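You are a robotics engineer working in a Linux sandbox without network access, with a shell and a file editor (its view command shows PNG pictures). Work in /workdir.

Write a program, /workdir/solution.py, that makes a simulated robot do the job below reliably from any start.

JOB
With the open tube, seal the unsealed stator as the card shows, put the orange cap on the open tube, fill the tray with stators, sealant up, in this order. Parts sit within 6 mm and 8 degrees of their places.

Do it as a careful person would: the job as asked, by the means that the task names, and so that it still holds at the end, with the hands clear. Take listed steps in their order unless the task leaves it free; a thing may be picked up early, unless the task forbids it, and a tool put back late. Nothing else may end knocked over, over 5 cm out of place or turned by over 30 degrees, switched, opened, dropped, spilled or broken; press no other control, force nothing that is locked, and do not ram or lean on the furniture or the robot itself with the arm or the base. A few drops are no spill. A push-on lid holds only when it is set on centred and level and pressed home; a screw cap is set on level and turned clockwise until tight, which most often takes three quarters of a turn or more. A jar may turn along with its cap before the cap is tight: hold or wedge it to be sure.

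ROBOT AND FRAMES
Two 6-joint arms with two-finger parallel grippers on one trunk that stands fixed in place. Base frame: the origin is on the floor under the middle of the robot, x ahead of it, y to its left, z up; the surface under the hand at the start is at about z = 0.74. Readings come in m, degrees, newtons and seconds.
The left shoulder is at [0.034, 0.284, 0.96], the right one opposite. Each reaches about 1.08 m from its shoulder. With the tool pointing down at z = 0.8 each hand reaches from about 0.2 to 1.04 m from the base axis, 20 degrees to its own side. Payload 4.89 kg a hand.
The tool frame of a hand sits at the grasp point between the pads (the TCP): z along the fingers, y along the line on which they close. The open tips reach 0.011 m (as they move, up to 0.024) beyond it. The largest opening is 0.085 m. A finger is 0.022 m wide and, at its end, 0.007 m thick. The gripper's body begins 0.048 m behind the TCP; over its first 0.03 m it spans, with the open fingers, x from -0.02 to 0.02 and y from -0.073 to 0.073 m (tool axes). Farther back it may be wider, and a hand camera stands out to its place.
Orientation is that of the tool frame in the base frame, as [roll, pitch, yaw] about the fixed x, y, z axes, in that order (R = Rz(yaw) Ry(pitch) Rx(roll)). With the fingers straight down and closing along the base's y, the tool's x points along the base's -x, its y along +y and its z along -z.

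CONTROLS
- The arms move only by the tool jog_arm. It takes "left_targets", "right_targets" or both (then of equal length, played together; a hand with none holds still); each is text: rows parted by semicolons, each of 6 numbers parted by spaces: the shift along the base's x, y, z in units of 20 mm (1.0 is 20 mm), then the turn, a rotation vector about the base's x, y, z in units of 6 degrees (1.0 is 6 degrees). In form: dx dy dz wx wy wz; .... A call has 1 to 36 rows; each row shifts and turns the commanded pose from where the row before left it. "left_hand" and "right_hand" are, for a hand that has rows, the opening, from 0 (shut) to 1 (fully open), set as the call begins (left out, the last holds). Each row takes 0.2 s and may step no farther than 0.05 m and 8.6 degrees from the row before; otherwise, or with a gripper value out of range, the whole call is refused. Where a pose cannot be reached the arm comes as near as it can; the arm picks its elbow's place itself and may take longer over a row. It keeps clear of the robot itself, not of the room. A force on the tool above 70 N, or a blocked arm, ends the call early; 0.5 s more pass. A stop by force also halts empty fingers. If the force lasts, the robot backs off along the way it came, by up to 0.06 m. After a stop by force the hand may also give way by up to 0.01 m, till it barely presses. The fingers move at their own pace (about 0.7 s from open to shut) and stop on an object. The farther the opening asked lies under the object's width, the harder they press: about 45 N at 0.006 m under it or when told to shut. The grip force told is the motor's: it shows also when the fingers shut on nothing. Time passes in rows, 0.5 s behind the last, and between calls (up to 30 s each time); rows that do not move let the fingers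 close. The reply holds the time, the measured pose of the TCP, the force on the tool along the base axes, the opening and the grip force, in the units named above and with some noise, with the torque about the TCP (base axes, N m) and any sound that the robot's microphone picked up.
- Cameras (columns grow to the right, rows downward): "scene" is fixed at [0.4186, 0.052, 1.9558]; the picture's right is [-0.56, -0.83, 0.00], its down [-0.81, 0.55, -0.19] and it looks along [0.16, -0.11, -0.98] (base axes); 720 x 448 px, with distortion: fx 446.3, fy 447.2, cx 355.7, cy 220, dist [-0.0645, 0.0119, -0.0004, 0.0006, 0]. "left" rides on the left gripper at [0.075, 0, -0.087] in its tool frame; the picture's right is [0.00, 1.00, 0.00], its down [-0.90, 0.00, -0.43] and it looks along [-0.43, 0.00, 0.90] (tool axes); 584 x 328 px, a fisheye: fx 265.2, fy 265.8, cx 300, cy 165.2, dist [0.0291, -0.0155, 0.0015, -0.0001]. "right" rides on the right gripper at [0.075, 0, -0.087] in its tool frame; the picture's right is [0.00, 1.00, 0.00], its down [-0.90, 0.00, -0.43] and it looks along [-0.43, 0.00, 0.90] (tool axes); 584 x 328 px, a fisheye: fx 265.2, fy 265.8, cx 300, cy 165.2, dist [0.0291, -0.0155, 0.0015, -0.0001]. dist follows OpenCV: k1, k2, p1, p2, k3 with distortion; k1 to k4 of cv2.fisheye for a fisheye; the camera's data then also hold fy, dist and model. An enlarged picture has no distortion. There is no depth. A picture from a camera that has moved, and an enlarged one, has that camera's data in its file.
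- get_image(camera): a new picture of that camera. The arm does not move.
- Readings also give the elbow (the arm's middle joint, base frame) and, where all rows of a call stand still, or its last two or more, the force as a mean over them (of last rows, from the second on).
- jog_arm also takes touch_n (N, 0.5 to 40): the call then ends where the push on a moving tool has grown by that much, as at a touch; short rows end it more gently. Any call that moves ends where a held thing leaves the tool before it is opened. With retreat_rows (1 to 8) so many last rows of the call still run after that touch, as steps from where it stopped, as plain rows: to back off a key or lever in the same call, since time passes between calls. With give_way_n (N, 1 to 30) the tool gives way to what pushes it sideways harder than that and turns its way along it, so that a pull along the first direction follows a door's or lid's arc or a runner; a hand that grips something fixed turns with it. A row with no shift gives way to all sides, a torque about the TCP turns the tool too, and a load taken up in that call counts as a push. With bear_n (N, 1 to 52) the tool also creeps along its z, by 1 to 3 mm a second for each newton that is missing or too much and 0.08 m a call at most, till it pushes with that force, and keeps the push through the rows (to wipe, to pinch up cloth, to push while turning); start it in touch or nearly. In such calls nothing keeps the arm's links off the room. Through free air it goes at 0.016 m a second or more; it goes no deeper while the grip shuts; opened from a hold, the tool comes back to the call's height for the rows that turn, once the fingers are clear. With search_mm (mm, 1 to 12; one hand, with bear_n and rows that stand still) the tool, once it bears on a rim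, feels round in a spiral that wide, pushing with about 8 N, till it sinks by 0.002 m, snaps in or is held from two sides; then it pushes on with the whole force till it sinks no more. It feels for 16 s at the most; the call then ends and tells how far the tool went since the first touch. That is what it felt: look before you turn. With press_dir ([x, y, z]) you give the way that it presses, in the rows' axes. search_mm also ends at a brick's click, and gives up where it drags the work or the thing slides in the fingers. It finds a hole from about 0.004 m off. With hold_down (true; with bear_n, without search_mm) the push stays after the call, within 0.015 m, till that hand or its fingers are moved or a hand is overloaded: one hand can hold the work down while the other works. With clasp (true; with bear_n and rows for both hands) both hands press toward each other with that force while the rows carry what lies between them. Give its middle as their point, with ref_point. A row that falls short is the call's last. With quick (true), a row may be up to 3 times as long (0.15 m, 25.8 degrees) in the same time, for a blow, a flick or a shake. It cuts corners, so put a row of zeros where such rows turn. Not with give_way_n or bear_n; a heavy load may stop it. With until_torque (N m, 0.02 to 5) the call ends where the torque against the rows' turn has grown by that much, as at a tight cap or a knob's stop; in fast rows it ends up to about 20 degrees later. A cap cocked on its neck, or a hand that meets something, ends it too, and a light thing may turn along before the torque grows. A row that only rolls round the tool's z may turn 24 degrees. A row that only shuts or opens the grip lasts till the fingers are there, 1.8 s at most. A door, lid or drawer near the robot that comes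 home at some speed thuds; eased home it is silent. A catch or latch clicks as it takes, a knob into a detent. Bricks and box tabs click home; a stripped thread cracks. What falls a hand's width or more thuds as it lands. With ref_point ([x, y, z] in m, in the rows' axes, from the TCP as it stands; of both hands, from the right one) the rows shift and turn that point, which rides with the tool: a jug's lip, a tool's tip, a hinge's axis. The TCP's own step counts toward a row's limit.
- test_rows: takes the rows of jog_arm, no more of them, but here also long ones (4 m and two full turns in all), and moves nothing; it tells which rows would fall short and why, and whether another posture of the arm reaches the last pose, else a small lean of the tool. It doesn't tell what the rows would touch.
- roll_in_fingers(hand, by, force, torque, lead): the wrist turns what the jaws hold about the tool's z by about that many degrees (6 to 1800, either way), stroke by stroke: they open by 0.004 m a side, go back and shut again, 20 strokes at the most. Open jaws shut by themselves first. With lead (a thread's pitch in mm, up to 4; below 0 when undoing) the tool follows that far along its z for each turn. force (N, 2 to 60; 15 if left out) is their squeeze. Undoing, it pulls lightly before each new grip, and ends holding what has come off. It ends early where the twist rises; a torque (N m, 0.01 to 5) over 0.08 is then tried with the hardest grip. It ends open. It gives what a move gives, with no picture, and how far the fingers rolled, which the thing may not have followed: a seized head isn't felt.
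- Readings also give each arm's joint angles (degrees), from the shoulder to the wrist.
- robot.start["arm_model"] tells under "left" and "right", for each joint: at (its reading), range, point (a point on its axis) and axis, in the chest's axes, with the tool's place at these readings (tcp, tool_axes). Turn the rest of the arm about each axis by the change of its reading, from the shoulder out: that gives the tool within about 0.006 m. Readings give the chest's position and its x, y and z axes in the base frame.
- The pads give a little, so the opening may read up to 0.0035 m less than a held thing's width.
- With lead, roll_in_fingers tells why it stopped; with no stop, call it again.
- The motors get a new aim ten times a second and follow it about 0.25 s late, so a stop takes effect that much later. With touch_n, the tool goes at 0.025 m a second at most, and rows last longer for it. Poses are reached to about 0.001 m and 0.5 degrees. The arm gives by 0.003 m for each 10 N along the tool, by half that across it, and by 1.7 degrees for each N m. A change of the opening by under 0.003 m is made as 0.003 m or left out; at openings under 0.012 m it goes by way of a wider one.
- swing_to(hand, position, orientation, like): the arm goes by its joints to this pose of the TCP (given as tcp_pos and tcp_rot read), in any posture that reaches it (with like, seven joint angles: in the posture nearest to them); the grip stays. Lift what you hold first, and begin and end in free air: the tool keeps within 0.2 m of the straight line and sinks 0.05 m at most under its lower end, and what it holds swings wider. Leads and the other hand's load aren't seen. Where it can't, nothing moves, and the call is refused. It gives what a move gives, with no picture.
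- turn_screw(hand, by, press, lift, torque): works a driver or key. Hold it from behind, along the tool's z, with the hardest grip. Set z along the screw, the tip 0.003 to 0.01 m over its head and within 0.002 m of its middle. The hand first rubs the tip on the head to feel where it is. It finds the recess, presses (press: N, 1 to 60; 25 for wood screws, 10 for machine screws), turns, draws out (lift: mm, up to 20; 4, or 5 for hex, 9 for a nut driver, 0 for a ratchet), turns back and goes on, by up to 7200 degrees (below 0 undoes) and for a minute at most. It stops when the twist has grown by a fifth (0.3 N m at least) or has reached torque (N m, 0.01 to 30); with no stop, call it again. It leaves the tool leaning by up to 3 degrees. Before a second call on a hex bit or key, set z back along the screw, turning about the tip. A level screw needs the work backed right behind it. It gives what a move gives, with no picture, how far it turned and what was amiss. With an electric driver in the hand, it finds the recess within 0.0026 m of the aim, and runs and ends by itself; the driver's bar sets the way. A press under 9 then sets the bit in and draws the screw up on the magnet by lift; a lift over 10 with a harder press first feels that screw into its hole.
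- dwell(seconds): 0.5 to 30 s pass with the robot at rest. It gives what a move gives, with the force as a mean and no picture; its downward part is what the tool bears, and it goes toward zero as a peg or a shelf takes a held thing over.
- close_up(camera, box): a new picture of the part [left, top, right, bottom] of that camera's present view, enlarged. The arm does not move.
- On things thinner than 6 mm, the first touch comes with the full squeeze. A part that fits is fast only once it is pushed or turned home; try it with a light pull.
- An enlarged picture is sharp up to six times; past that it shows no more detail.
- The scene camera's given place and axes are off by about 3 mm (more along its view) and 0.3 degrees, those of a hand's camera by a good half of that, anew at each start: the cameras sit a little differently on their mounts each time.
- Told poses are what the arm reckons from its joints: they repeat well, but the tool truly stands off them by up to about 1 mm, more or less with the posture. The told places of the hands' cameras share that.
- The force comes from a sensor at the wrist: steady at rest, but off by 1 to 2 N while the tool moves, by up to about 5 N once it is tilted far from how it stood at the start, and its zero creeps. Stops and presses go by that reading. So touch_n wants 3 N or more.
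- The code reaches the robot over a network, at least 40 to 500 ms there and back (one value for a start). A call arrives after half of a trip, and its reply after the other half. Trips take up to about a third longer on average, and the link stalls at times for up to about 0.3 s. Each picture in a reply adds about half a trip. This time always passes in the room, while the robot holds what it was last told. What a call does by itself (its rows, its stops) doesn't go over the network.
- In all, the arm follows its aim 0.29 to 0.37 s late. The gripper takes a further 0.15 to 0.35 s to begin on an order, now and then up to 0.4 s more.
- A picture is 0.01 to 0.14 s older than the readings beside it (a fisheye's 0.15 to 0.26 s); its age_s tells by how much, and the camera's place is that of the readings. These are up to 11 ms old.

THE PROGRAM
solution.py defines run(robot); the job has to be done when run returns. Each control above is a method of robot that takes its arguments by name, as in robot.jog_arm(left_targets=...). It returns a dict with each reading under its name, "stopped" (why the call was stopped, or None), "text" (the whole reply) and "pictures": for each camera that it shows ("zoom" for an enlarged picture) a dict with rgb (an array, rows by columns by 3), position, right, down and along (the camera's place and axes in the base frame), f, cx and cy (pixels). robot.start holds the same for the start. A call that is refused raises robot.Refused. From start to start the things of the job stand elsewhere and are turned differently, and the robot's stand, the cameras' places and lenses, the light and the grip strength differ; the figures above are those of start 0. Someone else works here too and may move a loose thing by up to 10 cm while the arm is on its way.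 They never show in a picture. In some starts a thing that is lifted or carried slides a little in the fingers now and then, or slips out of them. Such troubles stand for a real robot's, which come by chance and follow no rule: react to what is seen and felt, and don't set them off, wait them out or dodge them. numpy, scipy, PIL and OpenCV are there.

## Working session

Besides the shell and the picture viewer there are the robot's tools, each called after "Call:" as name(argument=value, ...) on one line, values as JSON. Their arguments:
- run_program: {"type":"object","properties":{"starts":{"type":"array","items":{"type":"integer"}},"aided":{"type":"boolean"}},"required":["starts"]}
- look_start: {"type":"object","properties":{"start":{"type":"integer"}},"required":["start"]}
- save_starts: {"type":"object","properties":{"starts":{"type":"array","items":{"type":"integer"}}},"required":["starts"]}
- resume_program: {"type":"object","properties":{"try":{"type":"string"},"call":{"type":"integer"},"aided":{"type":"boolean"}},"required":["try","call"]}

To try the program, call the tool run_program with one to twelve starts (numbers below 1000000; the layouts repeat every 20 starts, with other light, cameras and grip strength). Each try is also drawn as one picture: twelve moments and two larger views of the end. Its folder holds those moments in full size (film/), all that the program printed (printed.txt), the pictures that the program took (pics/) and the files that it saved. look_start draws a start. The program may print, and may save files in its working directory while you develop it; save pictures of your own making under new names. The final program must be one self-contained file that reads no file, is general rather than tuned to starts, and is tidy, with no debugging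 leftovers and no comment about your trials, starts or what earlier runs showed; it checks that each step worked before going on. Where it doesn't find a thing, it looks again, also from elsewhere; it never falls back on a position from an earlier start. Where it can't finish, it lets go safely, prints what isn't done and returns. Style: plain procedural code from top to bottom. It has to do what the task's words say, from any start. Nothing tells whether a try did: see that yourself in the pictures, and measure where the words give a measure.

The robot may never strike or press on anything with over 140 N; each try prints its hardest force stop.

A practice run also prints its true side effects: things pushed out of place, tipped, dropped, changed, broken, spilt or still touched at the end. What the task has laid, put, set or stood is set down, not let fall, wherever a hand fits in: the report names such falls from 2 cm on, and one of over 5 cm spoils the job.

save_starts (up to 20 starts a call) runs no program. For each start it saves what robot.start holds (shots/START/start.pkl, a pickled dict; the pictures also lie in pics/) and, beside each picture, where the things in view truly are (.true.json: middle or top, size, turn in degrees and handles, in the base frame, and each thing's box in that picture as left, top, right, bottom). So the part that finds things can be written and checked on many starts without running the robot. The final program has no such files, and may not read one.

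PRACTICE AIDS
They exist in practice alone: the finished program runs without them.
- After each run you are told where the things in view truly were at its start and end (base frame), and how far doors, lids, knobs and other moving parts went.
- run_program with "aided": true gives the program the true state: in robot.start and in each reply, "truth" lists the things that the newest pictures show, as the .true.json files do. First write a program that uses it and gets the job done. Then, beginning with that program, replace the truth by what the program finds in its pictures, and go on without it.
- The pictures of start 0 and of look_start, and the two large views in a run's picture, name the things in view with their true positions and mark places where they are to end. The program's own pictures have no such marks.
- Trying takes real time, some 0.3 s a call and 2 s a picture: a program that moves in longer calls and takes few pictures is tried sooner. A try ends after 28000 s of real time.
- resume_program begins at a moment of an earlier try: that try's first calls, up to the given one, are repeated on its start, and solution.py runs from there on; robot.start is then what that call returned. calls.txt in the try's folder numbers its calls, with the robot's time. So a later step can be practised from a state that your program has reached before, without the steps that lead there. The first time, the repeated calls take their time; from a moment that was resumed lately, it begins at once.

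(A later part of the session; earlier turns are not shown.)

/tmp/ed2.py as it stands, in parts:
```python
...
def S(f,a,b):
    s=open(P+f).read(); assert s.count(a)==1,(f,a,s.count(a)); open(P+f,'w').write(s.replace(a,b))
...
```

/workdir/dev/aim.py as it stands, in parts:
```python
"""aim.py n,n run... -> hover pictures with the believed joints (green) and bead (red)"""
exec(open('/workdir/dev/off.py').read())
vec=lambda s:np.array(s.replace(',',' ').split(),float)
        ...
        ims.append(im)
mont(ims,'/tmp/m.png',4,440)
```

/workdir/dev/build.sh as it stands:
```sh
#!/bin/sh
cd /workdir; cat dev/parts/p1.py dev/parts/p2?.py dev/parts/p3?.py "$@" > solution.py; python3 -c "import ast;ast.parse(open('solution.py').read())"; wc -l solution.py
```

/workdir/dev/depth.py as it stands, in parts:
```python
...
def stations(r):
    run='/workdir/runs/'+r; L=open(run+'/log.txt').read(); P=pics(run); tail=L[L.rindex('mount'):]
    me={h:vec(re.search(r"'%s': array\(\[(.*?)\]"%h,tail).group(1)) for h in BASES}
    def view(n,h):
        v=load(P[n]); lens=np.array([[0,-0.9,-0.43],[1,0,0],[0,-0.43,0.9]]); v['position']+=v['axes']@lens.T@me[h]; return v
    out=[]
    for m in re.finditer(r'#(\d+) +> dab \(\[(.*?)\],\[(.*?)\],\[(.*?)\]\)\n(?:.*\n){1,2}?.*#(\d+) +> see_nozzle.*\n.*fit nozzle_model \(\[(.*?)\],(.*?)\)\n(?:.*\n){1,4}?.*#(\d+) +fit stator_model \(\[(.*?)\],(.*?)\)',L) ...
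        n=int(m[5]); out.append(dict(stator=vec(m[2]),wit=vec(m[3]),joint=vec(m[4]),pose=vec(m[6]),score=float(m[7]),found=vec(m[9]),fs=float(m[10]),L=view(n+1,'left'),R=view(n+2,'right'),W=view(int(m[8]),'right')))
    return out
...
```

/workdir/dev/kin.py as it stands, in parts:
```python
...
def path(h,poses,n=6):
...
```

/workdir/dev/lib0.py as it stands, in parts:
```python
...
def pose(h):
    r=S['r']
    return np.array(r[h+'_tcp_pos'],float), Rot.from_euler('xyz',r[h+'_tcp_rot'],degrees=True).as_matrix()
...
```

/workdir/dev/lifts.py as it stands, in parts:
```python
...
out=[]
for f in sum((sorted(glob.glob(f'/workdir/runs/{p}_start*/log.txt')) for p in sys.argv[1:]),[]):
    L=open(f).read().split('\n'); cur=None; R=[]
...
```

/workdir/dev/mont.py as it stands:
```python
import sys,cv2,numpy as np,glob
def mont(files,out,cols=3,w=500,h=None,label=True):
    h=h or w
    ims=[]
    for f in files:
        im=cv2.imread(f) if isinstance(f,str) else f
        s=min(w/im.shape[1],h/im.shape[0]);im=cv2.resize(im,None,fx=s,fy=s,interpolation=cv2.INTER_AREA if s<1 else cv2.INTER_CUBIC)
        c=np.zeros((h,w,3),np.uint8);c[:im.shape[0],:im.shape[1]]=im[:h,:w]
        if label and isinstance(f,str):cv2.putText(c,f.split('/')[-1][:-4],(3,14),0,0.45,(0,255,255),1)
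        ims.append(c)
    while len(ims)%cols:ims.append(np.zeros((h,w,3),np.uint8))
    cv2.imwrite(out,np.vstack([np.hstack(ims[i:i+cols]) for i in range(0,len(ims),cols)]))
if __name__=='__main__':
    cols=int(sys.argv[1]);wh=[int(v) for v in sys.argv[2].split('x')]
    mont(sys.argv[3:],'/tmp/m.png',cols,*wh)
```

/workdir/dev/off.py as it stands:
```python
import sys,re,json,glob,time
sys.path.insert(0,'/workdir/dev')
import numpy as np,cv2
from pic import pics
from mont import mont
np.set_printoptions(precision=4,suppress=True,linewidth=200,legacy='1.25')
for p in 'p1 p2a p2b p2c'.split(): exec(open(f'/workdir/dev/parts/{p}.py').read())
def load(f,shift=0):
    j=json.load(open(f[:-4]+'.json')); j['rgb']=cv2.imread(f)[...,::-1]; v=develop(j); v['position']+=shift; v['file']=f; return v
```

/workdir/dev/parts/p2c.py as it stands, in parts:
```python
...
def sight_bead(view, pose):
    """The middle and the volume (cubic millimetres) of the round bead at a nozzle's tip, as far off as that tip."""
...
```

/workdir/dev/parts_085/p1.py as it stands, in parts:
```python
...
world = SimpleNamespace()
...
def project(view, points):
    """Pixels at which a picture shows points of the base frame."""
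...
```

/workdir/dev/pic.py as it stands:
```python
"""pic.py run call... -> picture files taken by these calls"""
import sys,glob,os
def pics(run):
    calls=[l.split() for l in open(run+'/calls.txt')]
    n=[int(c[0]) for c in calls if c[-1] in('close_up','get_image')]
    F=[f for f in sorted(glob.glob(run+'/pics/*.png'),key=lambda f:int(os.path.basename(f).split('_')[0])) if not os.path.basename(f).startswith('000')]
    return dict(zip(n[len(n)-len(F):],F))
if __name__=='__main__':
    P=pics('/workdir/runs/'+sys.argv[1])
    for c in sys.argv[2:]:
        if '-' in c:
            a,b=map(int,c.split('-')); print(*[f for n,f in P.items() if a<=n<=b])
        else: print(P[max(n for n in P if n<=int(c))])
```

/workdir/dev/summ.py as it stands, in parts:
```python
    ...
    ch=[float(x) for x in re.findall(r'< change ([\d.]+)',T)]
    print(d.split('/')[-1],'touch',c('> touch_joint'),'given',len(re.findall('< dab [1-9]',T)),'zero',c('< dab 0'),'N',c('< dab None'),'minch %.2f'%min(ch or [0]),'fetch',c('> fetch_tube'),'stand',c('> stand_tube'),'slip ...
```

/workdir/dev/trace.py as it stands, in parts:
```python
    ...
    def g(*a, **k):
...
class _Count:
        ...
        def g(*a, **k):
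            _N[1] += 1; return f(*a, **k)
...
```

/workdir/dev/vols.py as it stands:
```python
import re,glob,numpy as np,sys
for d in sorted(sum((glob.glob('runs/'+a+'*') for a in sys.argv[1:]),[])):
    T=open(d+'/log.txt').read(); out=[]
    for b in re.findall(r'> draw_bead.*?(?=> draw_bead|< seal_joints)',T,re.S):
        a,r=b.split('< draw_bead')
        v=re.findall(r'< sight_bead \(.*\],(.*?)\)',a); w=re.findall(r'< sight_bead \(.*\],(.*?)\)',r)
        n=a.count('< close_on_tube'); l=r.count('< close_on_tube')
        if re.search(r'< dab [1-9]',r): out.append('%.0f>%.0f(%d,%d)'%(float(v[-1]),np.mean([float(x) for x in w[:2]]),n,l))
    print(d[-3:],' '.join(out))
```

```bash
cd /workdir && cat > dev/standbead.py <<'E'
exec(open('/workdir/dev/off.py').read())
import os
tiles=[]
for f in sum((sorted(glob.glob(f'/workdir/runs/{p}_start*/log.txt')) for p in sys.argv[1:]),[]):
    L=open(f).read().split('\n'); on=False; cur=[]; pose=None
    for l in L:
        if '> stand_tube' in l: on=True
        if not on: continue
        m=re.search(r'grip l (\S+) w(\S+) g([\d.]+)',l)
        if m and float(m.group(1))<0.033: cur.append('%.1f/%.1f:%s'%(1000*float(m.group(1)),1000*float(m.group(2)),m.group(3)))
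        m=re.search(r'fit nozzle_model \(\[(.*?)\]',l)
        if m: pose=np.array(m.group(1).split(),float)
        if '< stand_tube True' in l: break
    best=None
    for j in sorted(glob.glob(os.path.dirname(f)+'/pics/*_zoom.json')):
        J=json.load(open(j)); p=np.array(J['position']); a=np.array(J['along'])
        d=pose[:3]+0.018*pose[3:]-p
        if np.linalg.norm(np.cross(a,d))<0.006 and p[2]>1.05 and 0.25<np.linalg.norm(d)<0.4:
            v=load(j[:-5]+'.png'); best=v
    if best is None: print(f,'none'); continue
    vol=sight_bead(best,pose)[1]
    c=project(best,pose[None,:3])[0]; h=best['f']*0.01/np.linalg.norm(pose[:3]-best['position'])
    t=cv2.resize(cv2.getRectSubPix(best['rgb'][...,::-1].copy(),(int(2*h),int(2*h)),(float(c[0]),float(c[1]))),(160,160))
    cv2.putText(t,f.split('/')[-2].replace('start','')+' %d'%vol,(2,12),0,0.45,(0,0,255),1); tiles.append(t)
    print(f.split('/')[-2],' '.join(cur),'| bead',int(vol))
while len(tiles)%8: tiles.append(np.zeros((160,160,3),np.uint8))
cv2.imwrite('/tmp/m.png',np.vstack([np.hstack(tiles[i:i+8]) for i in range(0,len(tiles),8)]))
E
python3 dev/standbead.py 073 080 086
```

```text
/workdir/runs/073_start132/log.txt none
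/workdir/runs/073_start133/log.txt none
/workdir/runs/073_start134/log.txt none
/workdir/runs/073_start135/log.txt none
/workdir/runs/073_start136/log.txt none
/workdir/runs/073_start137/log.txt none
/workdir/runs/073_start138/log.txt none
/workdir/runs/073_start139/log.txt none
/workdir/runs/073_start140/log.txt none
/workdir/runs/073_start141/log.txt none
/workdir/runs/073_start142/log.txt none
/workdir/runs/073_start143/log.txt none
/workdir/runs/080_start137/log.txt none
/workdir/runs/080_start143/log.txt none
/workdir/runs/080_start144/log.txt none
/workdir/runs/080_start145/log.txt none
/workdir/runs/080_start146/log.txt none
/workdir/runs/080_start147/log.txt none
/workdir/runs/080_start148/log.txt none
/workdir/runs/080_start149/log.txt none
/workdir/runs/080_start150/log.txt none
/workdir/runs/080_start151/log.txt none
/workdir/runs/080_start152/log.txt none
/workdir/runs/080_start153/log.txt none
/workdir/runs/086_start158/log.txt none
/workdir/runs/086_start170/log.txt none
/workdir/runs/086_start172/log.txt none
/workdir/runs/086_start173/log.txt noneTraceback (most recent call last):
  File "/workdir/dev/standbead.py", line 27, in <module>
    cv2.imwrite('/tmp/m.png',np.vstack([np.hstack(tiles[i:i+8]) for i in range(0,len(tiles),8)]))
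                             ~~~~~~~~~^^^^^^^^^^^^^^^^^^^^^^^^^^^^^^^^^^^^^^^^^^^^^^^^^^^^^^^^^^
    return _nx.concatenate(arrs, 0, dtype=dtype, casting=casting)
           ~~~~~~~~~~~~~~~^^^^^^^^^^^^^^^^^^^^^^^^^^^^^^^^^^^^^^^
ValueError: need at least one array to concatenate
```

View /tmp/m.png

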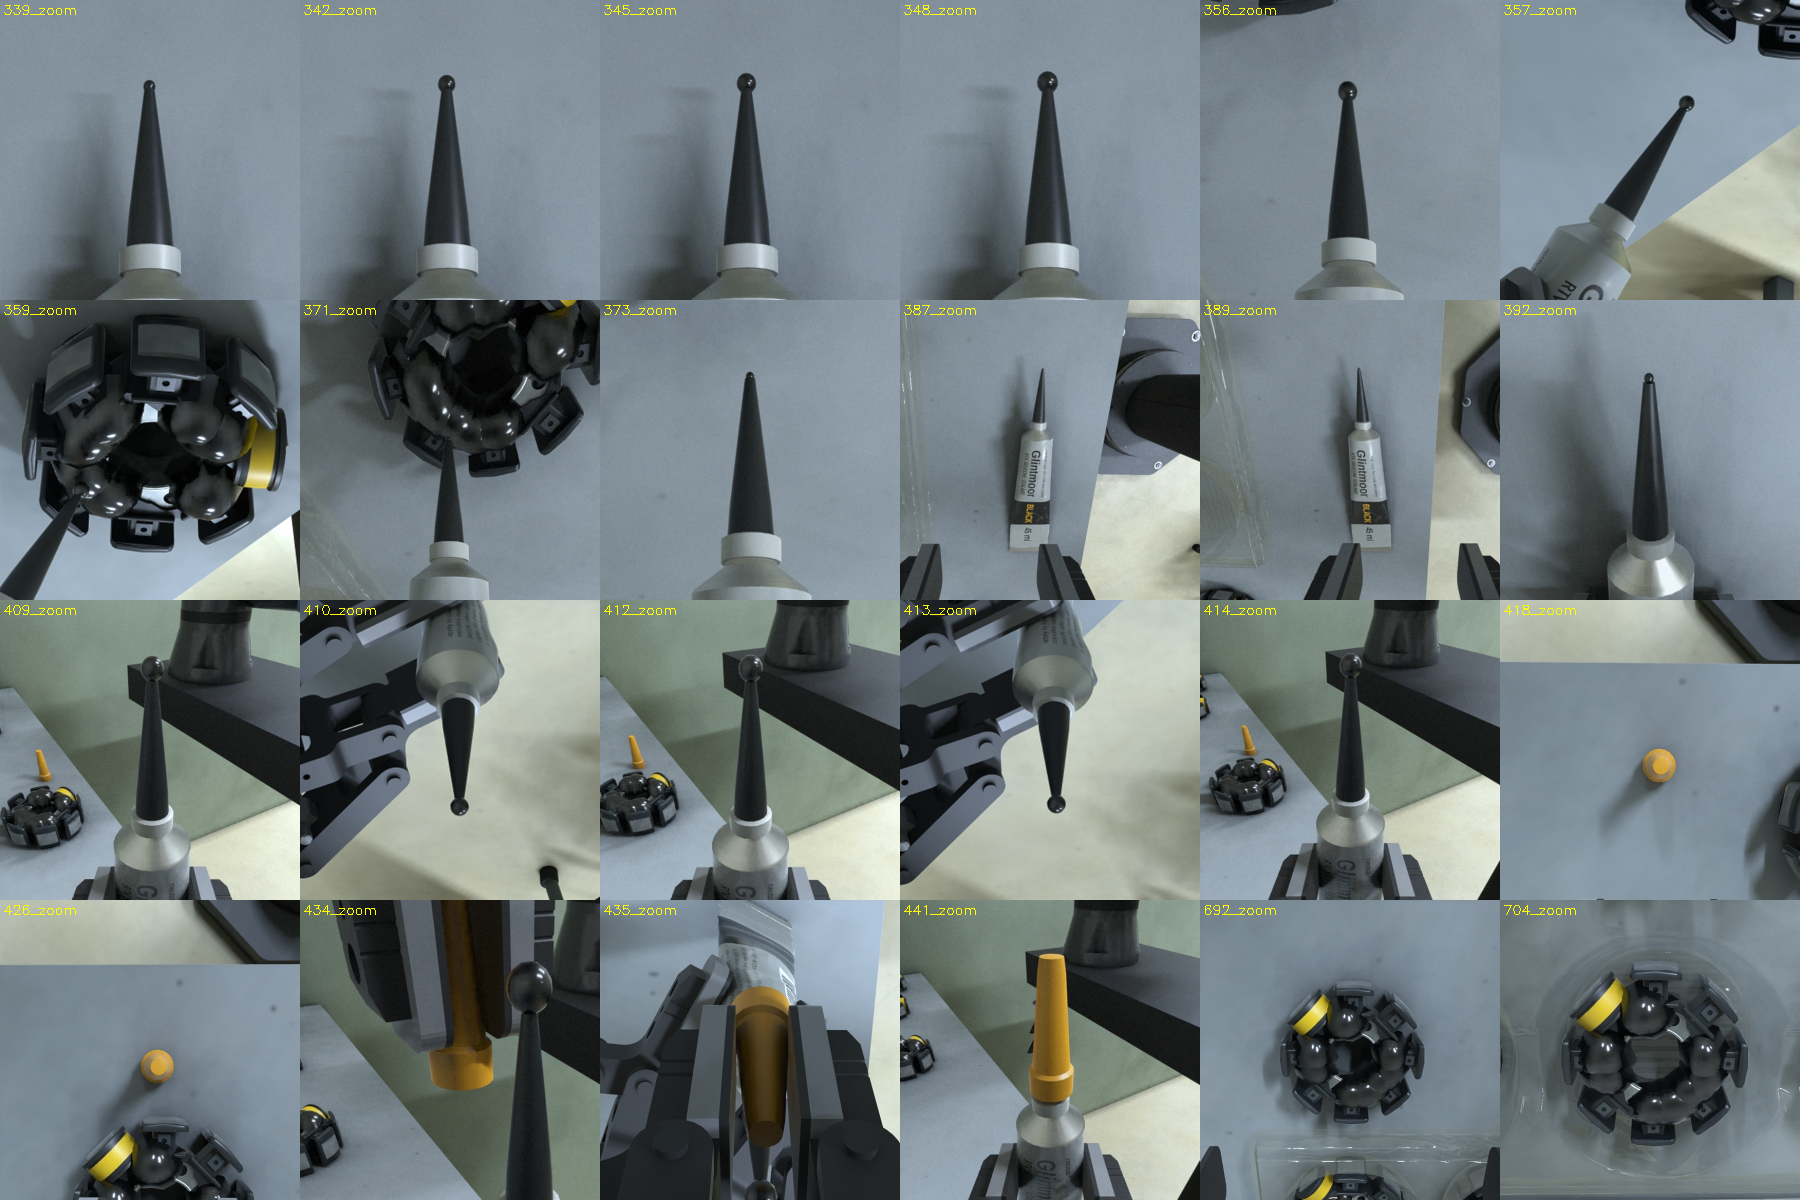

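```bash
cd /workdir && python3 - <<'E'
s=open('dev/standbead.py').read()
s=s.replace("""        if np.linalg.norm(np.cross(a,d))<0.006 and p[2]>1.05 and 0.25<np.linalg.norm(d)<0.4:
            v=load(j[:-5]+'.png'); best=v""","""        if p[2]>1.1 and 0.25<np.linalg.norm(d)<0.42:
            J['axes']=np.column_stack([J['right'],J['down'],J['along']]); J['position']=p
            c=project(J,pose[None,:3]+0.018*pose[3:])[0]; im=cv2.imread(j[:-5]+'.png')
            if np.abs(c/im.shape[1::-1]-0.5).max()<0.1: best=load(j[:-5]+'.png')""")
open('dev/standbead.py','w').write(s)
E
python3 dev/standbead.py 073 080 086
```

```text
073_start132 26.9/29.5:15.0 27.2/29.5:13.1 27.3/29.5:10.4 27.4/29.5:8.6 | bead 50
073_start133 26.5/29.6:9.7 27.1/29.6:8.0 | bead 5
073_start134 26.8/29.7:9.7 27.4/29.7:7.3 | bead 3
073_start135 26.3/29.2:10.0 26.7/29.2:9.1 | bead 7
073_start136 26.0/29.7:8.2 | bead 3
073_start137 26.6/29.0:14.3 26.7/29.0:14.9 26.8/29.7:12.1 27.6/29.7:10.6 27.6/29.7:10.7 27.6/29.7:9.8 | bead 20
073_start138 26.4/29.5:8.8 | bead 4
073_start139 26.3/29.6:8.3 | bead 4
073_start140 26.9/30.0:8.3 27.2/29.7:8.1 | bead 3
073_start141 26.6/29.7:12.8 27.4/29.7:5.7 | bead 15
073_start142 25.8/28.7:10.5 26.4/28.7:10.9 26.5/28.7:10.9 26.6/28.7:6.8 | bead 13
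073_start143 26.7/29.6:16.4 27.3/29.6:13.5 27.4/29.6:11.3 27.5/29.6:9.7 | bead 76
080_start137 26.8/29.7:14.2 27.2/29.7:14.1 27.4/29.7:14.0 27.5/29.7:10.7 27.6/29.7:10.1 | bead 15
080_start143 26.6/29.6:13.9 27.2/29.6:9.5 | bead 25
080_start144 26.0/29.5:8.8 | bead 3
080_start145 26.4/29.6:9.1 | bead 7
080_start146 25.6/29.6:10.0 26.2/29.6:8.1 26.3/30.0:8.4 | bead 6
080_start147 27.2/29.5:10.2 27.4/29.5:9.0 | bead 5
080_start148 26.5/29.6:11.5 27.0/30.0:9.3 | bead 11
080_start149 26.2/29.5:10.9 26.7/29.5:9.1 | bead 12
080_start150 25.7/29.6:9.5 | bead 5
080_start151 26.5/29.7:11.2 27.0/29.7:8.9 | bead 11
080_start152 26.8/29.6:13.7 27.3/29.6:10.2 27.4/29.6:10.3 27.4/29.6:7.6 27.5/29.6:9.5 | bead 37
080_start153 26.7/29.6:14.2 27.3/29.6:11.0 27.4/29.6:8.7 | bead 32
086_start158 26.5/29.6:11.7 27.0/29.6:9.2 | bead 12
086_start170 25.6/29.6:10.1 26.2/29.6:7.9 | bead 4
086_start172 27.0/29.7:13.9 27.3/29.7:11.2 27.4/29.7:10.4 27.5/29.7:10.1 | bead 70
086_start173 26.8/29.7:9.2 | bead 4
```

```bash
cd /workdir && cat dev/x_sweep.py dev/x_124.py | cut -c1-160; python3 - <<'E'
import re,glob,collections,numpy as np
H=collections.defaultdict(list)
for f in glob.glob('runs/0[4-8]*_start*/log.txt'):
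    for l in open(f):
        m=re.search(r'grip l (\S+) w(\S+) g([\d.]+)',l)
        if m and 0.024<float(m.group(1))<0.031 and float(m.group(2))>0.027:
            H[round(1e3*(float(m.group(2))-float(m.group(1))),1)].append((float(m.group(3)),f.split('/')[1]))
for k in sorted(H):
    if k<2.45:
        a=np.array([x[0] for x in H[k]]); print(k,len(a),np.percentile(a,[0,25,50,75,100]).round(1), sorted({x[1] for x in H[k]})[:6] if k<2 else '')
E
```

```text
def run(robot):
    world.robot, world.readings = robot, robot.dwell(seconds=0.5)
    for o in np.arange(27.0, 28.35, 0.15):
        out = []
        for k in range(6):
            grip("left", 0.036 if k < 3 else 0.033)
            grip("left", o / 1000)
            out.append('%.1f:%.1f' % (reading("left", "width") * 1000, reading("left", "gripper_force")))
            if reading("left", "gripper_force") > 25: break
        print('%.2f' % o, *out)
        if reading("left", "gripper_force") > 25: break

def get_bearings(robot):
    restore(robot, 124, wall=-0.6982, tray=np.array([0.66,-0.0822,0.74,0,0,0]), cap=np.array([0.4368,-0.2849,0.75]),
            seated={11,7,3,2,6,10})
    world.mount_error = {'left': np.array([ 0.0007, -0.0004, -0.0007]), 'right': np.array([-0.0013,  0.0014,  0.001 ])}
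def seal_stator(): pass
def cap_tube(): pass
def fill_tray0():
    pass
_fw = fill_with
_first = [True]
def fill_with(hand):
    if hand == 'left' and _first[0]:
        _first[0] = False; return
    _fw(hand)
0.1 1 [0.1 0.1 0.1 0.1 0.1] ['047_start3']
0.5 1 [0. 0. 0. 0. 0.] ['047_start0']
0.6 1 [0. 0. 0. 0. 0.] ['047_start16']
1.7 3 [4.7 5.8 6.9 8.2 9.6] ['046_start18', '076_start137']
1.8 1 [9.1 9.1 9.1 9.1 9.1] ['076_start137']
1.9 2 [10.6 10.8 10.9 11.  11.2] ['041_start0']
2.0 5 [ 5.8 10.6 10.6 10.9 10.9] 
2.1 98 [ 4.4  9.   9.9 10.4 13.6] 
2.2 82 [ 5.2  8.8  9.9 10.7 13.5] 
2.3 120 [ 5.2  8.4  9.6 10.6 14.9] 
2.4 186 [ 4.3  7.   8.8  9.8 14.3] 
```

```bash
cd /workdir && grep -l "^27\.\|^28\." runs/*/printed.txt 2>/dev/null | while read f; do echo $f; cat $f | cut -c1-120; done | head -70
```

```text
runs/007_start1/printed.txt
 t 5.0 [0.4865, -0.0619, 0.7644] F [0.9, 1.5, 0.9] w 0.0453 g 0.1
31.6 t 8.7 [0.4866, -0.0616, 0.7652] F [1.1, 1.8, 1.4] w 0.0315 g 0.5
28.5 t 11.1 [0.4869, -0.0615, 0.7653] F [1.7, 1.7, 3.7] w 0.0297 g 2.7
28.5 t 15.2 [0.4869, -0.0615, 0.7653] F [1.8, 1.8, 3.4] w 0.0297 g 2.3
25.4 t 17.8 [0.4861, -0.0615, 0.7653] F [1.2, 1.1, 3.6] w 0.0297 g 8.9
25.4 t 21.9 [0.4861, -0.0615, 0.7653] F [1.1, 0.9, 3.8] w 0.0297 g 8.4
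28.5 t 24.5 [0.4861, -0.0612, 0.7653] F [1.9, 1.6, 3.3] w 0.0297 g 2.6
28.5 t 28.6 [0.4861, -0.0613, 0.7653] F [1.7, 1.8, 3.4] w 0.0297 g 2.4
31.6 t 30.6 [0.4857, -0.0612, 0.7651] F [0.2, 1.7, 3.7] w 0.032 g 0.1
31.6 t 34.7 [0.4857, -0.0612, 0.7651] F [0.1, 1.3, 4.0] w 0.032 g 0.1
28.5 t 37.0 [0.4853, -0.0612, 0.7655] F [0.4, 1.6, 1.6] w 0.0297 g 2.7
28.5 t 41.1 [0.4854, -0.0612, 0.7655] F [0.4, 1.5, 1.3] w 0.0297 g 2.3
25.4 t 43.7 [0.4855, -0.0612, 0.7655] F [0.6, 1.7, 3.7] w 0.0297 g 9.5
25.4 t 47.8 [0.4855, -0.0612, 0.7655] F [0.5, 1.7, 3.3] w 0.0297 g 9.5
22.3 t 50.0 [0.4855, -0.0611, 0.7656] F [0.6, 1.7, 3.6] w 0.0292 g 16.0
22.3 t 54.2 [0.4855, -0.0611, 0.7656] F [0.5, 1.6, 3.6] w 0.0292 g 16.4
19.2 t 56.2 [0.4858, -0.0615, 0.7656] F [1.0, 0.8, 3.4] w 0.0292 g 21.2
19.2 t 60.4 [0.4858, -0.0615, 0.7656] F [0.6, 1.3, 3.5] w 0.0292 g 21.6
16 t 62.4 [0.4858, -0.0615, 0.7656] F [0.9, 1.3, 3.6] w 0.0292 g 21.3
16 t 66.5 [0.4858, -0.0615, 0.7656] F [0.9, 1.5, 3.5] w 0.0292 g 21.3
10 t 68.5 [0.4858, -0.0615, 0.7656] F [0.8, 1.2, 3.3] w 0.0292 g 21.5
10 t 72.6 [0.4858, -0.0615, 0.7656] F [0.8, 1.2, 3.3] w 0.0292 g 21.2
40 t 75.0 [0.4859, -0.0613, 0.7645] F [0.9, 1.6, 1.2] w 0.04 g 0.0
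40 t 79.1 [0.4859, -0.0614, 0.7645] F [0.9, 1.7, 1.0] w 0.04 g 0.1
up t 80.5 [0.4859, -0.0613, 0.7857] F [0.8, 1.3, 0.4] w 0.04 g 0.0
runs/031_start0/printed.txt
27.6: 1.6s w29.5 g6.0 | w29.5 g5.9 | w29.5 g5.8
27.6: 1.4s w29.5 g4.8 | w29.5 g5.5 | w29.5 g5.1
27.6: 2.4s w37.2 g0.0 STOP | w28.0 g0.7 | w28.0 g0.7
27.6: 1.4s w28.0 g0.9 | w28.0 g0.6 | w28.0 g0.4
27.6: 1.5s w28.0 g0.5 | w28.0 g0.7 | w28.0 g0.4
27.6: 1.5s w28.0 g0.1 | w28.0 g0.4 | w28.0 g0.5
27.6: 1.4s w28.0 g0.2 | w28.0 g0.1 | w28.0 g0.1
27.6: 1.5s w28.0 g0.0 | w28.0 g0.0 | w28.0 g0.1
27.6: 1.2s w28.0 g0.0 | w28.0 g0.1 | w28.0 g0.0
27.6: 1.4s w28.0 g0.0 | w28.0 g0.0 | w28.0 g0.1
27.8: 1.4s w28.0 g0.2 | w28.0 g0.2 | w28.0 g0.0
27.8: 1.2s w28.0 g0.0 | w28.0 g0.0 | w28.0 g0.0
27.8: 1.5s w28.0 g0.0 | w28.0 g0.1 | w28.0 g0.1
27.8: 1.5s w28.0 g0.1 | w28.0 g0.1 | w28.0 g0.1
27.8: 1.5s w28.0 g0.0 | w28.0 g0.0 | w28.0 g0.1
27.8: 1.5s w28.0 g0.0 | w28.0 g0.0 | w28.0 g0.1
27.8: 1.5s w28.0 g0.0 | w28.0 g0.0 | w28.0 g0.1
27.8: 1.3s w28.0 g0.0 | w28.0 g0.1 | w28.0 g0.0
28.0: 1.5s w28.0 g0.1 | w28.0 g0.2 | w28.0 g0.1
28.0: 1.5s w28.0 g0.1 | w28.0 g0.0 | w28.0 g0.0
28.0: 1.5s w28.0 g0.1 | w28.0 g0.1 | w28.0 g0.0
28.0: 1.3s w28.0 g0.0 | w28.0 g0.1 | w28.0 g0.1
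28.0: 1.4s w28.0 g0.1 | w28.0 g0.1 | w28.0 g0.0
28.0: 1.5s w28.0 g0.1 | w28.0 g0.1 | w28.0 g0.0
28.0: 1.4s w28.0 g0.1 | w28.0 g0.0 | w28.0 g0.1
28.0: 1.4s w28.0 g0.0 | w28.0 g0.1 | w28.0 g0.1
28.3: 1.4s w28.0 g0.0 | w28.0 g0.1 | w28.0 g0.0
28.3: 1.2s w28.0 g0.0 | w28.0 g0.1 | w28.0 g0.1
28.3: 1.5s w28.0 g0.2 | w28.0 g0.0 | w28.0 g0.1
28.3: 1.5s w28.0 g0.1 | w28.0 g0.0 | w28.0 g0.0
28.3: 1.5s w28.0 g0.1 | w28.0 g0.1 | w28.0 g0.1
28.3: 1.4s w28.0 g0.1 | w28.0 g0.1 | w28.0 g0.1
28.6: 1.4s w29.3 g0.1 | w29.3 g0.0 | w29.3 g0.2
28.6: 1.5s w29.3 g0.1 | w29.3 g0.0 | w29.3 g0.1
28.6: 1.4s w29.3 g0.0 | w29.3 g0.1 | w29.3 g0.1
28.6: 1.5s w29.3 g0.0 | w29.3 g0.1 | w29.3 g0.0
28.6: 1.4s w29.3 g0.0 | w29.3 g0.1 | w29.3 g0.0
28.6: 1.4s w29.3 g0.1 | w29.3 g0.1 | w29.3 g0.0
runs/077_start137/printed.txt
27.00 29.0:10.2 29.0:10.1 29.0:10.1 29.0:12.1 29.7:10.3 29.7:9.0
27.15 29.7:10.0 29.7:9.5 29.7:10.2 29.7:10.1 29.7:9.7 29.7:10.5
27.30 29.7:9.5 29.7:10.0 29.7:9.7 29.7:9.3 29.7:9.2 29.7:11.7
27.45 29.7:10.5 29.7:10.7 29.7:9.2 29.7:9.8 29.7:9.7 29.7:9.3
```

```bash
cd /workdir && python3 - <<'E'
exec(open('/tmp/ed2.py').read())
S('p3c.py','''    world.cap, standing = world.stator[:3] - [0, 0.13, 0], False
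''','''    world.cap, standing = world.stator[:3] - [0, 0.13, 0], False
    world.girth += 0.0003  # the pads now meet the tapering tube nearer to its wide tail
''')
E
sh dev/build.sh dev/trace.py
```

```text
1315 solution.py
```

Call:
run_program(starts=[172,132,137,143,152,153,147], aided=false)

```text
start 172: the program ran to its end; ended at 1359 s after 685 calls; force stops 0; side effects: none; picture: runs/087_start172/film.png
truly, at the start (base frame, m): open tube middle [0.426, 0.008, 0.75], turned -89.0 degrees; unsealed stator middle [0.433, -0.204, 0.753], turned -146.0 degrees; taped stator middle [0.463, 0.21, 0.753], turned -66.0 degrees; taped stator middle [0.594, 0.183, 0.753], turned -100.0 degrees; taped stator middle [0.827, 0.177, 0.753], turned 31.0 degrees; taped stator middle [0.457, 0.391, 0.753], turned -16.0 degrees; taped stator middle [0.6, 0.323, 0.753], turned -106.0 degrees; taped stator middle [0.885, 0.313, 0.753], turned -88.0 degrees; taped stator middle [0.471, -0.491, 0.753], turned 171.0 degrees; taped stator middle [0.588, -0.482, 0.753], turned 18.0 degrees; taped stator middle [0.727, -0.421, 0.753], turned -7.0 degrees; taped stator middle [0.453, -0.638, 0.753], turned -162.0 degrees; taped stator middle [0.692, -0.609, 0.753], turned 163.0 degrees; orange cap middle [0.409, -0.299, 0.76], turned -93.0 degrees; batch stator tray middle [0.71, -0.13, 0.758], turned 0.0 degrees
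truly, at the end (base frame, m): open tube middle [0.427, 0.011, 0.75], turned -89.0 degrees; taped stator middle [0.59, -0.297, 0.754], turned -137.0 degrees; unsealed stator middle [0.83, -0.079, 0.754], turned -145.0 degrees; taped stator middle [0.59, 0.031, 0.754], turned -67.0 degrees; taped stator middle [0.828, 0.032, 0.754], turned -98.0 degrees; taped stator middle [0.59, -0.189, 0.754], turned 31.0 degrees; taped stator middle [0.71, -0.079, 0.754], turned -16.0 degrees; taped stator middle [0.712, 0.032, 0.754], turned 164.0 degrees; taped stator middle [0.589, -0.077, 0.754], turned -88.0 degrees; taped stator middle [0.831, -0.188, 0.754], turned 171.0 degrees; taped stator middle [0.709, -0.3, 0.754], turned 109.0 degrees; taped stator middle [0.83, -0.299, 0.754], turned 23.0 degrees; taped stator middle [0.711, -0.188, 0.754], turned -159.0 degrees; yellow plug middle [0.435, 0.53, 0.746], turned 90.0 degrees; green plug middle [0.5, 0.54, 0.746], turned 90.0 degrees; white plug middle [0.565, 0.53, 0.746], turned 90.0 degrees

start 132: the program ran to its end; ended at 1006 s after 621 calls; force stops 0; side effects: none; picture: runs/087_start132/film.png
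truly, at the start (base frame, m): open tube middle [0.426, 0.008, 0.75], turned -89.0 degrees; unsealed stator middle [0.433, -0.204, 0.753], turned -146.0 degrees; taped stator middle [0.462, 0.21, 0.753], turned -66.0 degrees; taped stator middle [0.594, 0.183, 0.753], turned -100.0 degrees; taped stator middle [0.827, 0.177, 0.753], turned 31.0 degrees; taped stator middle [0.457, 0.391, 0.753], turned -16.0 degrees; taped stator middle [0.6, 0.323, 0.753], turned -106.0 degrees; taped stator middle [0.885, 0.314, 0.753], turned -88.0 degrees; taped stator middle [0.471, -0.491, 0.753], turned 171.0 degrees; taped stator middle [0.588, -0.482, 0.753], turned 18.0 degrees; taped stator middle [0.727, -0.421, 0.753], turned -7.0 degrees; taped stator middle [0.453, -0.638, 0.753], turned -162.0 degrees; taped stator middle [0.692, -0.609, 0.753], turned 164.0 degrees; orange cap middle [0.409, -0.299, 0.76], turned -93.0 degrees; batch stator tray middle [0.71, -0.13, 0.758], turned 0.0 degrees
truly, at the end (base frame, m): open tube middle [0.425, 0.011, 0.75], turned -89.0 degrees; taped stator middle [0.59, -0.299, 0.754], turned 104.0 degrees; unsealed stator middle [0.828, -0.074, 0.754], turned -146.0 degrees; taped stator middle [0.71, 0.033, 0.754], turned -157.0 degrees; taped stator middle [0.828, 0.036, 0.754], turned -98.0 degrees; taped stator middle [0.59, -0.187, 0.754], turned 31.0 degrees; taped stator middle [0.709, -0.076, 0.754], turned -15.0 degrees; taped stator middle [0.588, 0.034, 0.754], turned -106.0 degrees; taped stator middle [0.588, -0.077, 0.754], turned -89.0 degrees; taped stator middle [0.829, -0.185, 0.754], turned 170.0 degrees; taped stator middle [0.709, -0.295, 0.754], turned 110.0 degrees; taped stator middle [0.831, -0.295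, 0.754], turned 24.0 degrees; taped stator middle [0.711, -0.185, 0.754], turned -161.0 degrees; yellow plug middle [0.435, 0.53, 0.746], turned 90.0 degrees; green plug middle [0.5, 0.54, 0.746], turned 90.0 degrees; white plug middle [0.565, 0.53, 0.746], turned 90.0 degrees

start 137: the program ran to its end; ended at 1058 s after 662 calls; force stops 0; side effects: none; picture: runs/087_start137/film.png
truly, at the start (base frame, m): open tube middle [0.437, 0.172, 0.75], turned -84.0 degrees; unsealed stator middle [0.436, 0.004, 0.753], turned -18.0 degrees; taped stator middle [0.451, 0.345, 0.753], turned 137.0 degrees; taped stator middle [0.658, 0.316, 0.753], turned -82.0 degrees; taped stator middle [0.848, 0.336, 0.753], turned -28.0 degrees; taped stator middle [0.454, 0.496, 0.753], turned -71.0 degrees; taped stator middle [0.614, 0.478, 0.753], turned -30.0 degrees; taped stator middle [0.737, 0.521, 0.753], turned 76.0 degrees; taped stator middle [0.758, -0.31, 0.753], turned 52.0 degrees; taped stator middle [0.606, -0.294, 0.753], turned -56.0 degrees; taped stator middle [0.596, -0.465, 0.753], turned 108.0 degrees; taped stator middle [0.484, -0.476, 0.753], turned -173.0 degrees; taped stator middle [0.455, -0.233, 0.753], turned -102.0 degrees; orange cap middle [0.448, -0.135, 0.76], turned -88.0 degrees; batch stator tray middle [0.71, 0.02, 0.758], turned 0.0 degrees
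truly, at the end (base frame, m): open tube middle [0.435, 0.174, 0.75], turned -84.0 degrees; taped stator middle [0.59, -0.146, 0.754], turned 34.0 degrees; unsealed stator middle [0.711, -0.037, 0.754], turned -18.0 degrees; taped stator middle [0.711, 0.071, 0.754], turned 137.0 degrees; taped stator middle [0.83, 0.182, 0.754], turned -67.0 degrees; taped stator middle [0.591, 0.072, 0.754], turned -27.0 degrees; taped stator middle [0.59, 0.182, 0.754], turned -71.0 degrees; taped stator middle [0.711, 0.182, 0.754], turned -125.0 degrees; taped stator middle [0.83, 0.072, 0.754], turned 69.0 degrees; taped stator middle [0.711, -0.149, 0.754], turned 144.0 degrees; taped stator middle [0.831, -0.146, 0.754], turned -56.0 degrees; taped stator middle [0.831, -0.036, 0.754], turned -99.0 degrees; taped stator middle [0.59, -0.038, 0.754], turned -102.0 degrees; yellow plug middle [0.435, 0.68, 0.746], turned 90.0 degrees; green plug middle [0.5, 0.69, 0.746], turned 90.0 degrees; white plug middle [0.565, 0.68, 0.746], turned 90.0 degrees

start 143: the program ran to its end; ended at 991 s after 586 calls; force stops 0; side effects: none; picture: runs/087_start143/film.png
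truly, at the start (base frame, m): open tube middle [0.496, 0.051, 0.75], turned -80.0 degrees; unsealed stator middle [0.487, -0.155, 0.753], turned -94.0 degrees; taped stator middle [0.517, 0.279, 0.753], turned 64.0 degrees; taped stator middle [0.644, 0.216, 0.753], turned -84.0 degrees; taped stator middle [0.906, 0.233, 0.753], turned 61.0 degrees; taped stator middle [0.615, 0.486, 0.753], turned -20.0 degrees; taped stator middle [0.662, 0.336, 0.753], turned -40.0 degrees; taped stator middle [0.855, 0.406, 0.753], turned 88.0 degrees; taped stator middle [0.625, -0.418, 0.753], turned 130.0 degrees; taped stator middle [0.811, -0.385, 0.753], turned 104.0 degrees; taped stator middle [0.838, -0.536, 0.753], turned -93.0 degrees; taped stator middle [0.495, -0.599, 0.753], turned -95.0 degrees; taped stator middle [0.668, -0.544, 0.753], turned -112.0 degrees; orange cap middle [0.525, -0.256, 0.76], turned -84.0 degrees; batch stator tray middle [0.76, -0.08, 0.758], turned 0.0 degrees; white plug middle [0.615, 0.58, 0.746], turned 90.0 degrees
truly, at the end (base frame, m): open tube middle [0.495, 0.053, 0.75], turned -80.0 degrees; taped stator middle [0.638, -0.244, 0.754], turned -112.0 degrees; unsealed stator middle [0.642, -0.134, 0.754], turned -94.0 degrees; taped stator middle [0.641, 0.083, 0.754], turned 65.0 degrees; taped stator middle [0.879, 0.084, 0.754], turned -81.0 degrees; taped stator middle [0.879, -0.028, 0.754], turned 62.0 degrees; taped stator middle [0.76, -0.026, 0.754], turned -20.0 degrees; taped stator middle [0.764, 0.086, 0.754], turned -130.0 degrees; taped stator middle [0.639, -0.026, 0.754], turned 87.0 degrees; taped stator middle [0.76, -0.246, 0.754], turned -140.0 degrees; taped stator middle [0.876, -0.247, 0.754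], turned 103.0 degrees; taped stator middle [0.879, -0.136, 0.754], turned -33.0 degrees; taped stator middle [0.759, -0.136, 0.754], turned -52.0 degrees; yellow plug middle [0.485, 0.58, 0.746], turned 90.0 degrees; green plug middle [0.55, 0.59, 0.746], turned 90.0 degrees; white plug middle [0.615, 0.58, 0.746], turned 90.0 degrees

start 152: the program ran to its end; ended at 1189 s after 631 calls; force stops 0; side effects: none; picture: runs/087_start152/film.png
truly, at the start (base frame, m): open tube middle [0.426, 0.008, 0.75], turned -89.0 degrees; unsealed stator middle [0.433, -0.204, 0.753], turned -146.0 degrees; taped stator middle [0.462, 0.21, 0.753], turned -66.0 degrees; taped stator middle [0.594, 0.183, 0.753], turned -100.0 degrees; taped stator middle [0.827, 0.177, 0.753], turned 31.0 degrees; taped stator middle [0.457, 0.391, 0.753], turned -16.0 degrees; taped stator middle [0.6, 0.323, 0.753], turned -106.0 degrees; taped stator middle [0.885, 0.314, 0.753], turned -88.0 degrees; taped stator middle [0.471, -0.491, 0.753], turned 171.0 degrees; taped stator middle [0.588, -0.482, 0.753], turned 18.0 degrees; taped stator middle [0.727, -0.421, 0.753], turned -7.0 degrees; taped stator middle [0.453, -0.638, 0.753], turned -162.0 degrees; taped stator middle [0.692, -0.609, 0.753], turned 164.0 degrees; orange cap middle [0.409, -0.299, 0.76], turned -93.0 degrees; batch stator tray middle [0.71, -0.13, 0.758], turned 0.0 degrees
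truly, at the end (base frame, m): open tube middle [0.426, 0.011, 0.75], turned -89.0 degrees; taped stator middle [0.591, -0.297, 0.754], turned -167.0 degrees; unsealed stator middle [0.827, -0.077, 0.754], turned -145.0 degrees; taped stator middle [0.708, 0.033, 0.754], turned -156.0 degrees; taped stator middle [0.826, 0.034, 0.754], turned -99.0 degrees; taped stator middle [0.588, -0.19, 0.754], turned 32.0 degrees; taped stator middle [0.707, -0.078, 0.754], turned -15.0 degrees; taped stator middle [0.587, 0.032, 0.754], turned -105.0 degrees; taped stator middle [0.587, -0.078, 0.754], turned -88.0 degrees; taped stator middle [0.83, -0.187, 0.754], turned 170.0 degrees; taped stator middle [0.71, -0.299, 0.754], turned 108.0 degrees; taped stator middle [0.829, -0.295, 0.754], turned -36.0 degrees; taped stator middle [0.712, -0.187, 0.754], turned -161.0 degrees; yellow plug middle [0.435, 0.53, 0.746], turned 90.0 degrees; green plug middle [0.5, 0.54, 0.746], turned 90.0 degrees; white plug middle [0.565, 0.53, 0.746], turned 90.0 degrees

start 153: the program ran to its end; ended at 1172 s after 638 calls; force stops 0; side effects: none; picture: runs/087_start153/film.png
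truly, at the start (base frame, m): open tube middle [0.43, 0.095, 0.75], turned -91.0 degrees; unsealed stator middle [0.446, -0.094, 0.753], turned -39.0 degrees; taped stator middle [0.454, 0.278, 0.753], turned -150.0 degrees; taped stator middle [0.637, 0.293, 0.753], turned -74.0 degrees; taped stator middle [0.766, 0.28, 0.753], turned -153.0 degrees; taped stator middle [0.437, 0.476, 0.753], turned 117.0 degrees; taped stator middle [0.59, 0.484, 0.753], turned -113.0 degrees; taped stator middle [0.766, 0.415, 0.753], turned -48.0 degrees; taped stator middle [0.48, -0.34, 0.753], turned 17.0 degrees; taped stator middle [0.608, -0.35, 0.753], turned 11.0 degrees; taped stator middle [0.799, -0.408, 0.753], turned 158.0 degrees; taped stator middle [0.466, -0.514, 0.753], turned -116.0 degrees; taped stator middle [0.625, -0.5, 0.753], turned 54.0 degrees; orange cap middle [0.4, -0.211, 0.76], turned -95.0 degrees; batch stator tray middle [0.71, -0.03, 0.758], turned 0.0 degrees
truly, at the end (base frame, m): open tube middle [0.428, 0.098, 0.75], turned -92.0 degrees; taped stator middle [0.589, -0.198, 0.754], turned -21.0 degrees; unsealed stator middle [0.707, -0.088, 0.754], turned -38.0 degrees; taped stator middle [0.71, 0.024, 0.754], turned -150.0 degrees; taped stator middle [0.711, 0.133, 0.754], turned -164.0 degrees; taped stator middle [0.832, 0.133, 0.754], turned -155.0 degrees; taped stator middle [0.591, 0.022, 0.754], turned 118.0 degrees; taped stator middle [0.831, 0.025, 0.754], turned -112.0 degrees; taped stator middle [0.591, 0.133, 0.754], turned -48.0 degrees; taped stator middle [0.711, -0.2, 0.754], turned 107.0 degrees; taped stator middle [0.829, -0.198, 0.754], turned 11.0 degrees; taped stator middle [0.83, -0.087, 0.754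], turned 159.0 degrees; taped stator middle [0.59, -0.088, 0.754], turned -171.0 degrees; yellow plug middle [0.435, 0.63, 0.746], turned 90.0 degrees; green plug middle [0.5, 0.64, 0.746], turned 90.0 degrees; white plug middle [0.565, 0.63, 0.746], turned 90.0 degrees

start 147: the program ran to its end; ended at 1135 s after 570 calls; force stops 0; side effects: none; picture: runs/087_start147/film.png
truly, at the start (base frame, m): open tube middle [0.34, 0.035, 0.75], turned -75.0 degrees; unsealed stator middle [0.348, -0.18, 0.753], turned 48.0 degrees; taped stator middle [0.332, 0.181, 0.753], turned -89.0 degrees; taped stator middle [0.492, 0.156, 0.753], turned 4.0 degrees; taped stator middle [0.667, 0.18, 0.753], turned -159.0 degrees; taped stator middle [0.374, 0.346, 0.753], turned -74.0 degrees; taped stator middle [0.566, 0.34, 0.753], turned 164.0 degrees; taped stator middle [0.725, 0.307, 0.753], turned -140.0 degrees; taped stator middle [0.342, -0.443, 0.753], turned -104.0 degrees; taped stator middle [0.536, -0.447, 0.753], turned 67.0 degrees; taped stator middle [0.743, -0.469, 0.753], turned 98.0 degrees; taped stator middle [0.374, -0.618, 0.753], turned 173.0 degrees; taped stator middle [0.553, -0.582, 0.753], turned -41.0 degrees; orange cap middle [0.396, -0.267, 0.76], turned -79.0 degrees; batch stator tray middle [0.61, -0.13, 0.758], turned 0.0 degrees
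truly, at the end (base frame, m): open tube middle [0.339, 0.036, 0.75], turned -75.0 degrees; unsealed stator middle [0.491, -0.301, 0.754], turned 48.0 degrees; taped stator middle [0.487, -0.189, 0.754], turned -88.0 degrees; taped stator middle [0.729, 0.031, 0.754], turned 34.0 degrees; taped stator middle [0.608, 0.031, 0.754], turned 111.0 degrees; taped stator middle [0.608, -0.078, 0.754], turned -75.0 degrees; taped stator middle [0.489, -0.079, 0.754], turned 165.0 degrees; taped stator middle [0.489, 0.03, 0.754], turned -140.0 degrees; taped stator middle [0.608, -0.186, 0.754], turned -104.0 degrees; taped stator middle [0.731, -0.298, 0.754], turned 68.0 degrees; taped stator middle [0.729, -0.077, 0.754], turned 99.0 degrees; taped stator middle [0.729, -0.186, 0.754], turned 172.0 degrees; taped stator middle [0.609, -0.299, 0.754], turned 50.0 degrees; green plug middle [0.4, 0.54, 0.746], turned 90.0 degrees; white plug middle [0.465, 0.53, 0.746], turned 90.0 degrees; yellow plug middle [0.335, 0.53, 0.746], turned 90.0 degrees
```

```bash
cd /workdir; python3 dev/standbead.py 087; python3 dev/vols.py 087 2>&1 | cut -c1-200; grep -c "< inspect (None" runs/087_*/log.txt
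```

```text
087_start132 27.4/29.5:10.7 27.4/29.5:9.9 | bead 1
087_start137 27.0/29.0:12.2 26.9/29.7:12.2 27.3/29.7:10.6 27.4/29.7:10.1 | bead 0
087_start143 26.9/29.6:11.7 27.3/29.6:11.2 27.4/29.6:9.7 | bead 17
087_start147 27.1/29.3:9.6 | bead 4
087_start152 27.4/29.6:9.4 | bead 6
087_start153 27.2/29.6:9.0 | bead 4
087_start172 27.3/29.7:9.5 | bead 2
132 54>56(3,5) 64>59(3,1) 75>74(4,1) 67>61(2,1) 93>90(3,1) 55>53(3,1) 55>51(3,1) 69>68(2,1)
137 54>58(2,2) 66>85(2,4) 61>60(3,2) 59>62(4,1) 51>55(1,2) 52>60(5,2) 68>74(3,3) 56>54(0,1)
143 54>55(2,1) 57>58(2,1) 63>60(3,1) 70>70(4,1) 76>72(2,1) 55>55(2,1) 53>53(2,1) 78>71(3,1)
147 52>50(2,1) 61>56(1,1) 54>54(3,1) 56>47(1,2) 59>55(3,1) 57>68(1,1) 57>56(4,1) 54>52(3,1)
152 50>46(3,1) 51>46(3,1) 50>52(4,1) 70>66(3,1) 66>63(0,1) 62>63(3,1) 64>61(2,1) 52>56(3,2)
153 65>63(4,1) 54>54(2,2) 71>65(4,1) 57>55(2,2) 60>54(2,1) 70>66(3,1) 67>61(2,1) 54>48(2,1)
172 64>61(2,1) 74>70(2,1) 59>58(3,4) 60>57(5,1) 74>68(1,1) 53>54(3,3) 77>80(4,1) 81>81(3,1)
runs/087_start132/log.txt:0
runs/087_start137/log.txt:0
runs/087_start143/log.txt:0
runs/087_start147/log.txt:0
runs/087_start152/log.txt:0
runs/087_start153/log.txt:0
runs/087_start172/log.txt:0
```

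```bash
cd /workdir && sh dev/build.sh; awk 'length>120' solution.py; cp -r dev/parts dev/parts_088; md5sum solution.py; grep -nE "print|open\(|pickle|truth|#" solution.py; python3 - <<'E'
import ast,builtins
src=open('/workdir/solution.py').read(); t=ast.parse(src)
defs={n.name for n in t.body if isinstance(n,ast.FunctionDef)}
top={x.id for n in t.body if isinstance(n,ast.Assign) for tg in n.targets for x in ast.walk(tg) if isinstance(x,ast.Name)}
used={x.id for x in ast.walk(t) if isinstance(x,ast.Name) and isinstance(x.ctx,ast.Load)}
print('unused',(defs|top)-used)
stored={x.id for x in ast.walk(t) if isinstance(x,ast.Name) and isinstance(x.ctx,ast.Store)}|{a.arg for x in ast.walk(t) if isinstance(x,ast.arguments) for a in x.args+[x.kwarg] if a}
print('undefined',used-defs-top-stored-set(dir(builtins)))
print('shadow',stored&defs)
E
```

```text
1264 solution.py
89d539550ad918297ce59fdabf411dde  solution.py
12:MOUNT = np.array([0.075, 0.0, -0.087])  # a hand's camera in its tool frame
13:WRIST = 0.242  # from the TCP back to the middle of the wrist
15:TRAY = np.array([0.1865, 0.226, 0.027])  # half length, half width and height of its outline
17:# The card's red spots: radius (mm), angle from the tape, and the height (mm) to which the nozzle is lowered.
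20:BEAD = 50  # cubic millimetres on each joint, as on the stators that are sealed already
21:FLOW = 7.5  # cubic millimetres that a short squeeze gives for each newton past the tube's firmness
23:NECK, WAIST = 0.034, 0.0785  # from the tube's tip to where it may be held
24:DABBING = (70, -56)  # the bearing of the tube's tail and the elevation of its nozzle
25:LANDING = np.array([-0.0005, 0.0002, 0.0])  # from the nozzle's tip to where the sealant lands
30:# Geometry
58:# Arms
153:# Pictures
298:# What the things look like; gap is the fineness of detail in millimetres
386:# Finding things in pictures
526:# Getting to know the place
666:# The tube
854:# Sealing
941:# Capping
1087:    world.girth += 0.0003  # the pads now meet the tapering tube nearer to its wide tail
1108:# Filling the tray
1243:# The job
1263:        print(f"Not done: {', '.join(name for name, _ in steps)} ({trouble}).")
unused {'run'}
undefined {'SimpleNamespace', 'np', 'trouble', 'cv2', 'Rotation'}
shadow set()
```

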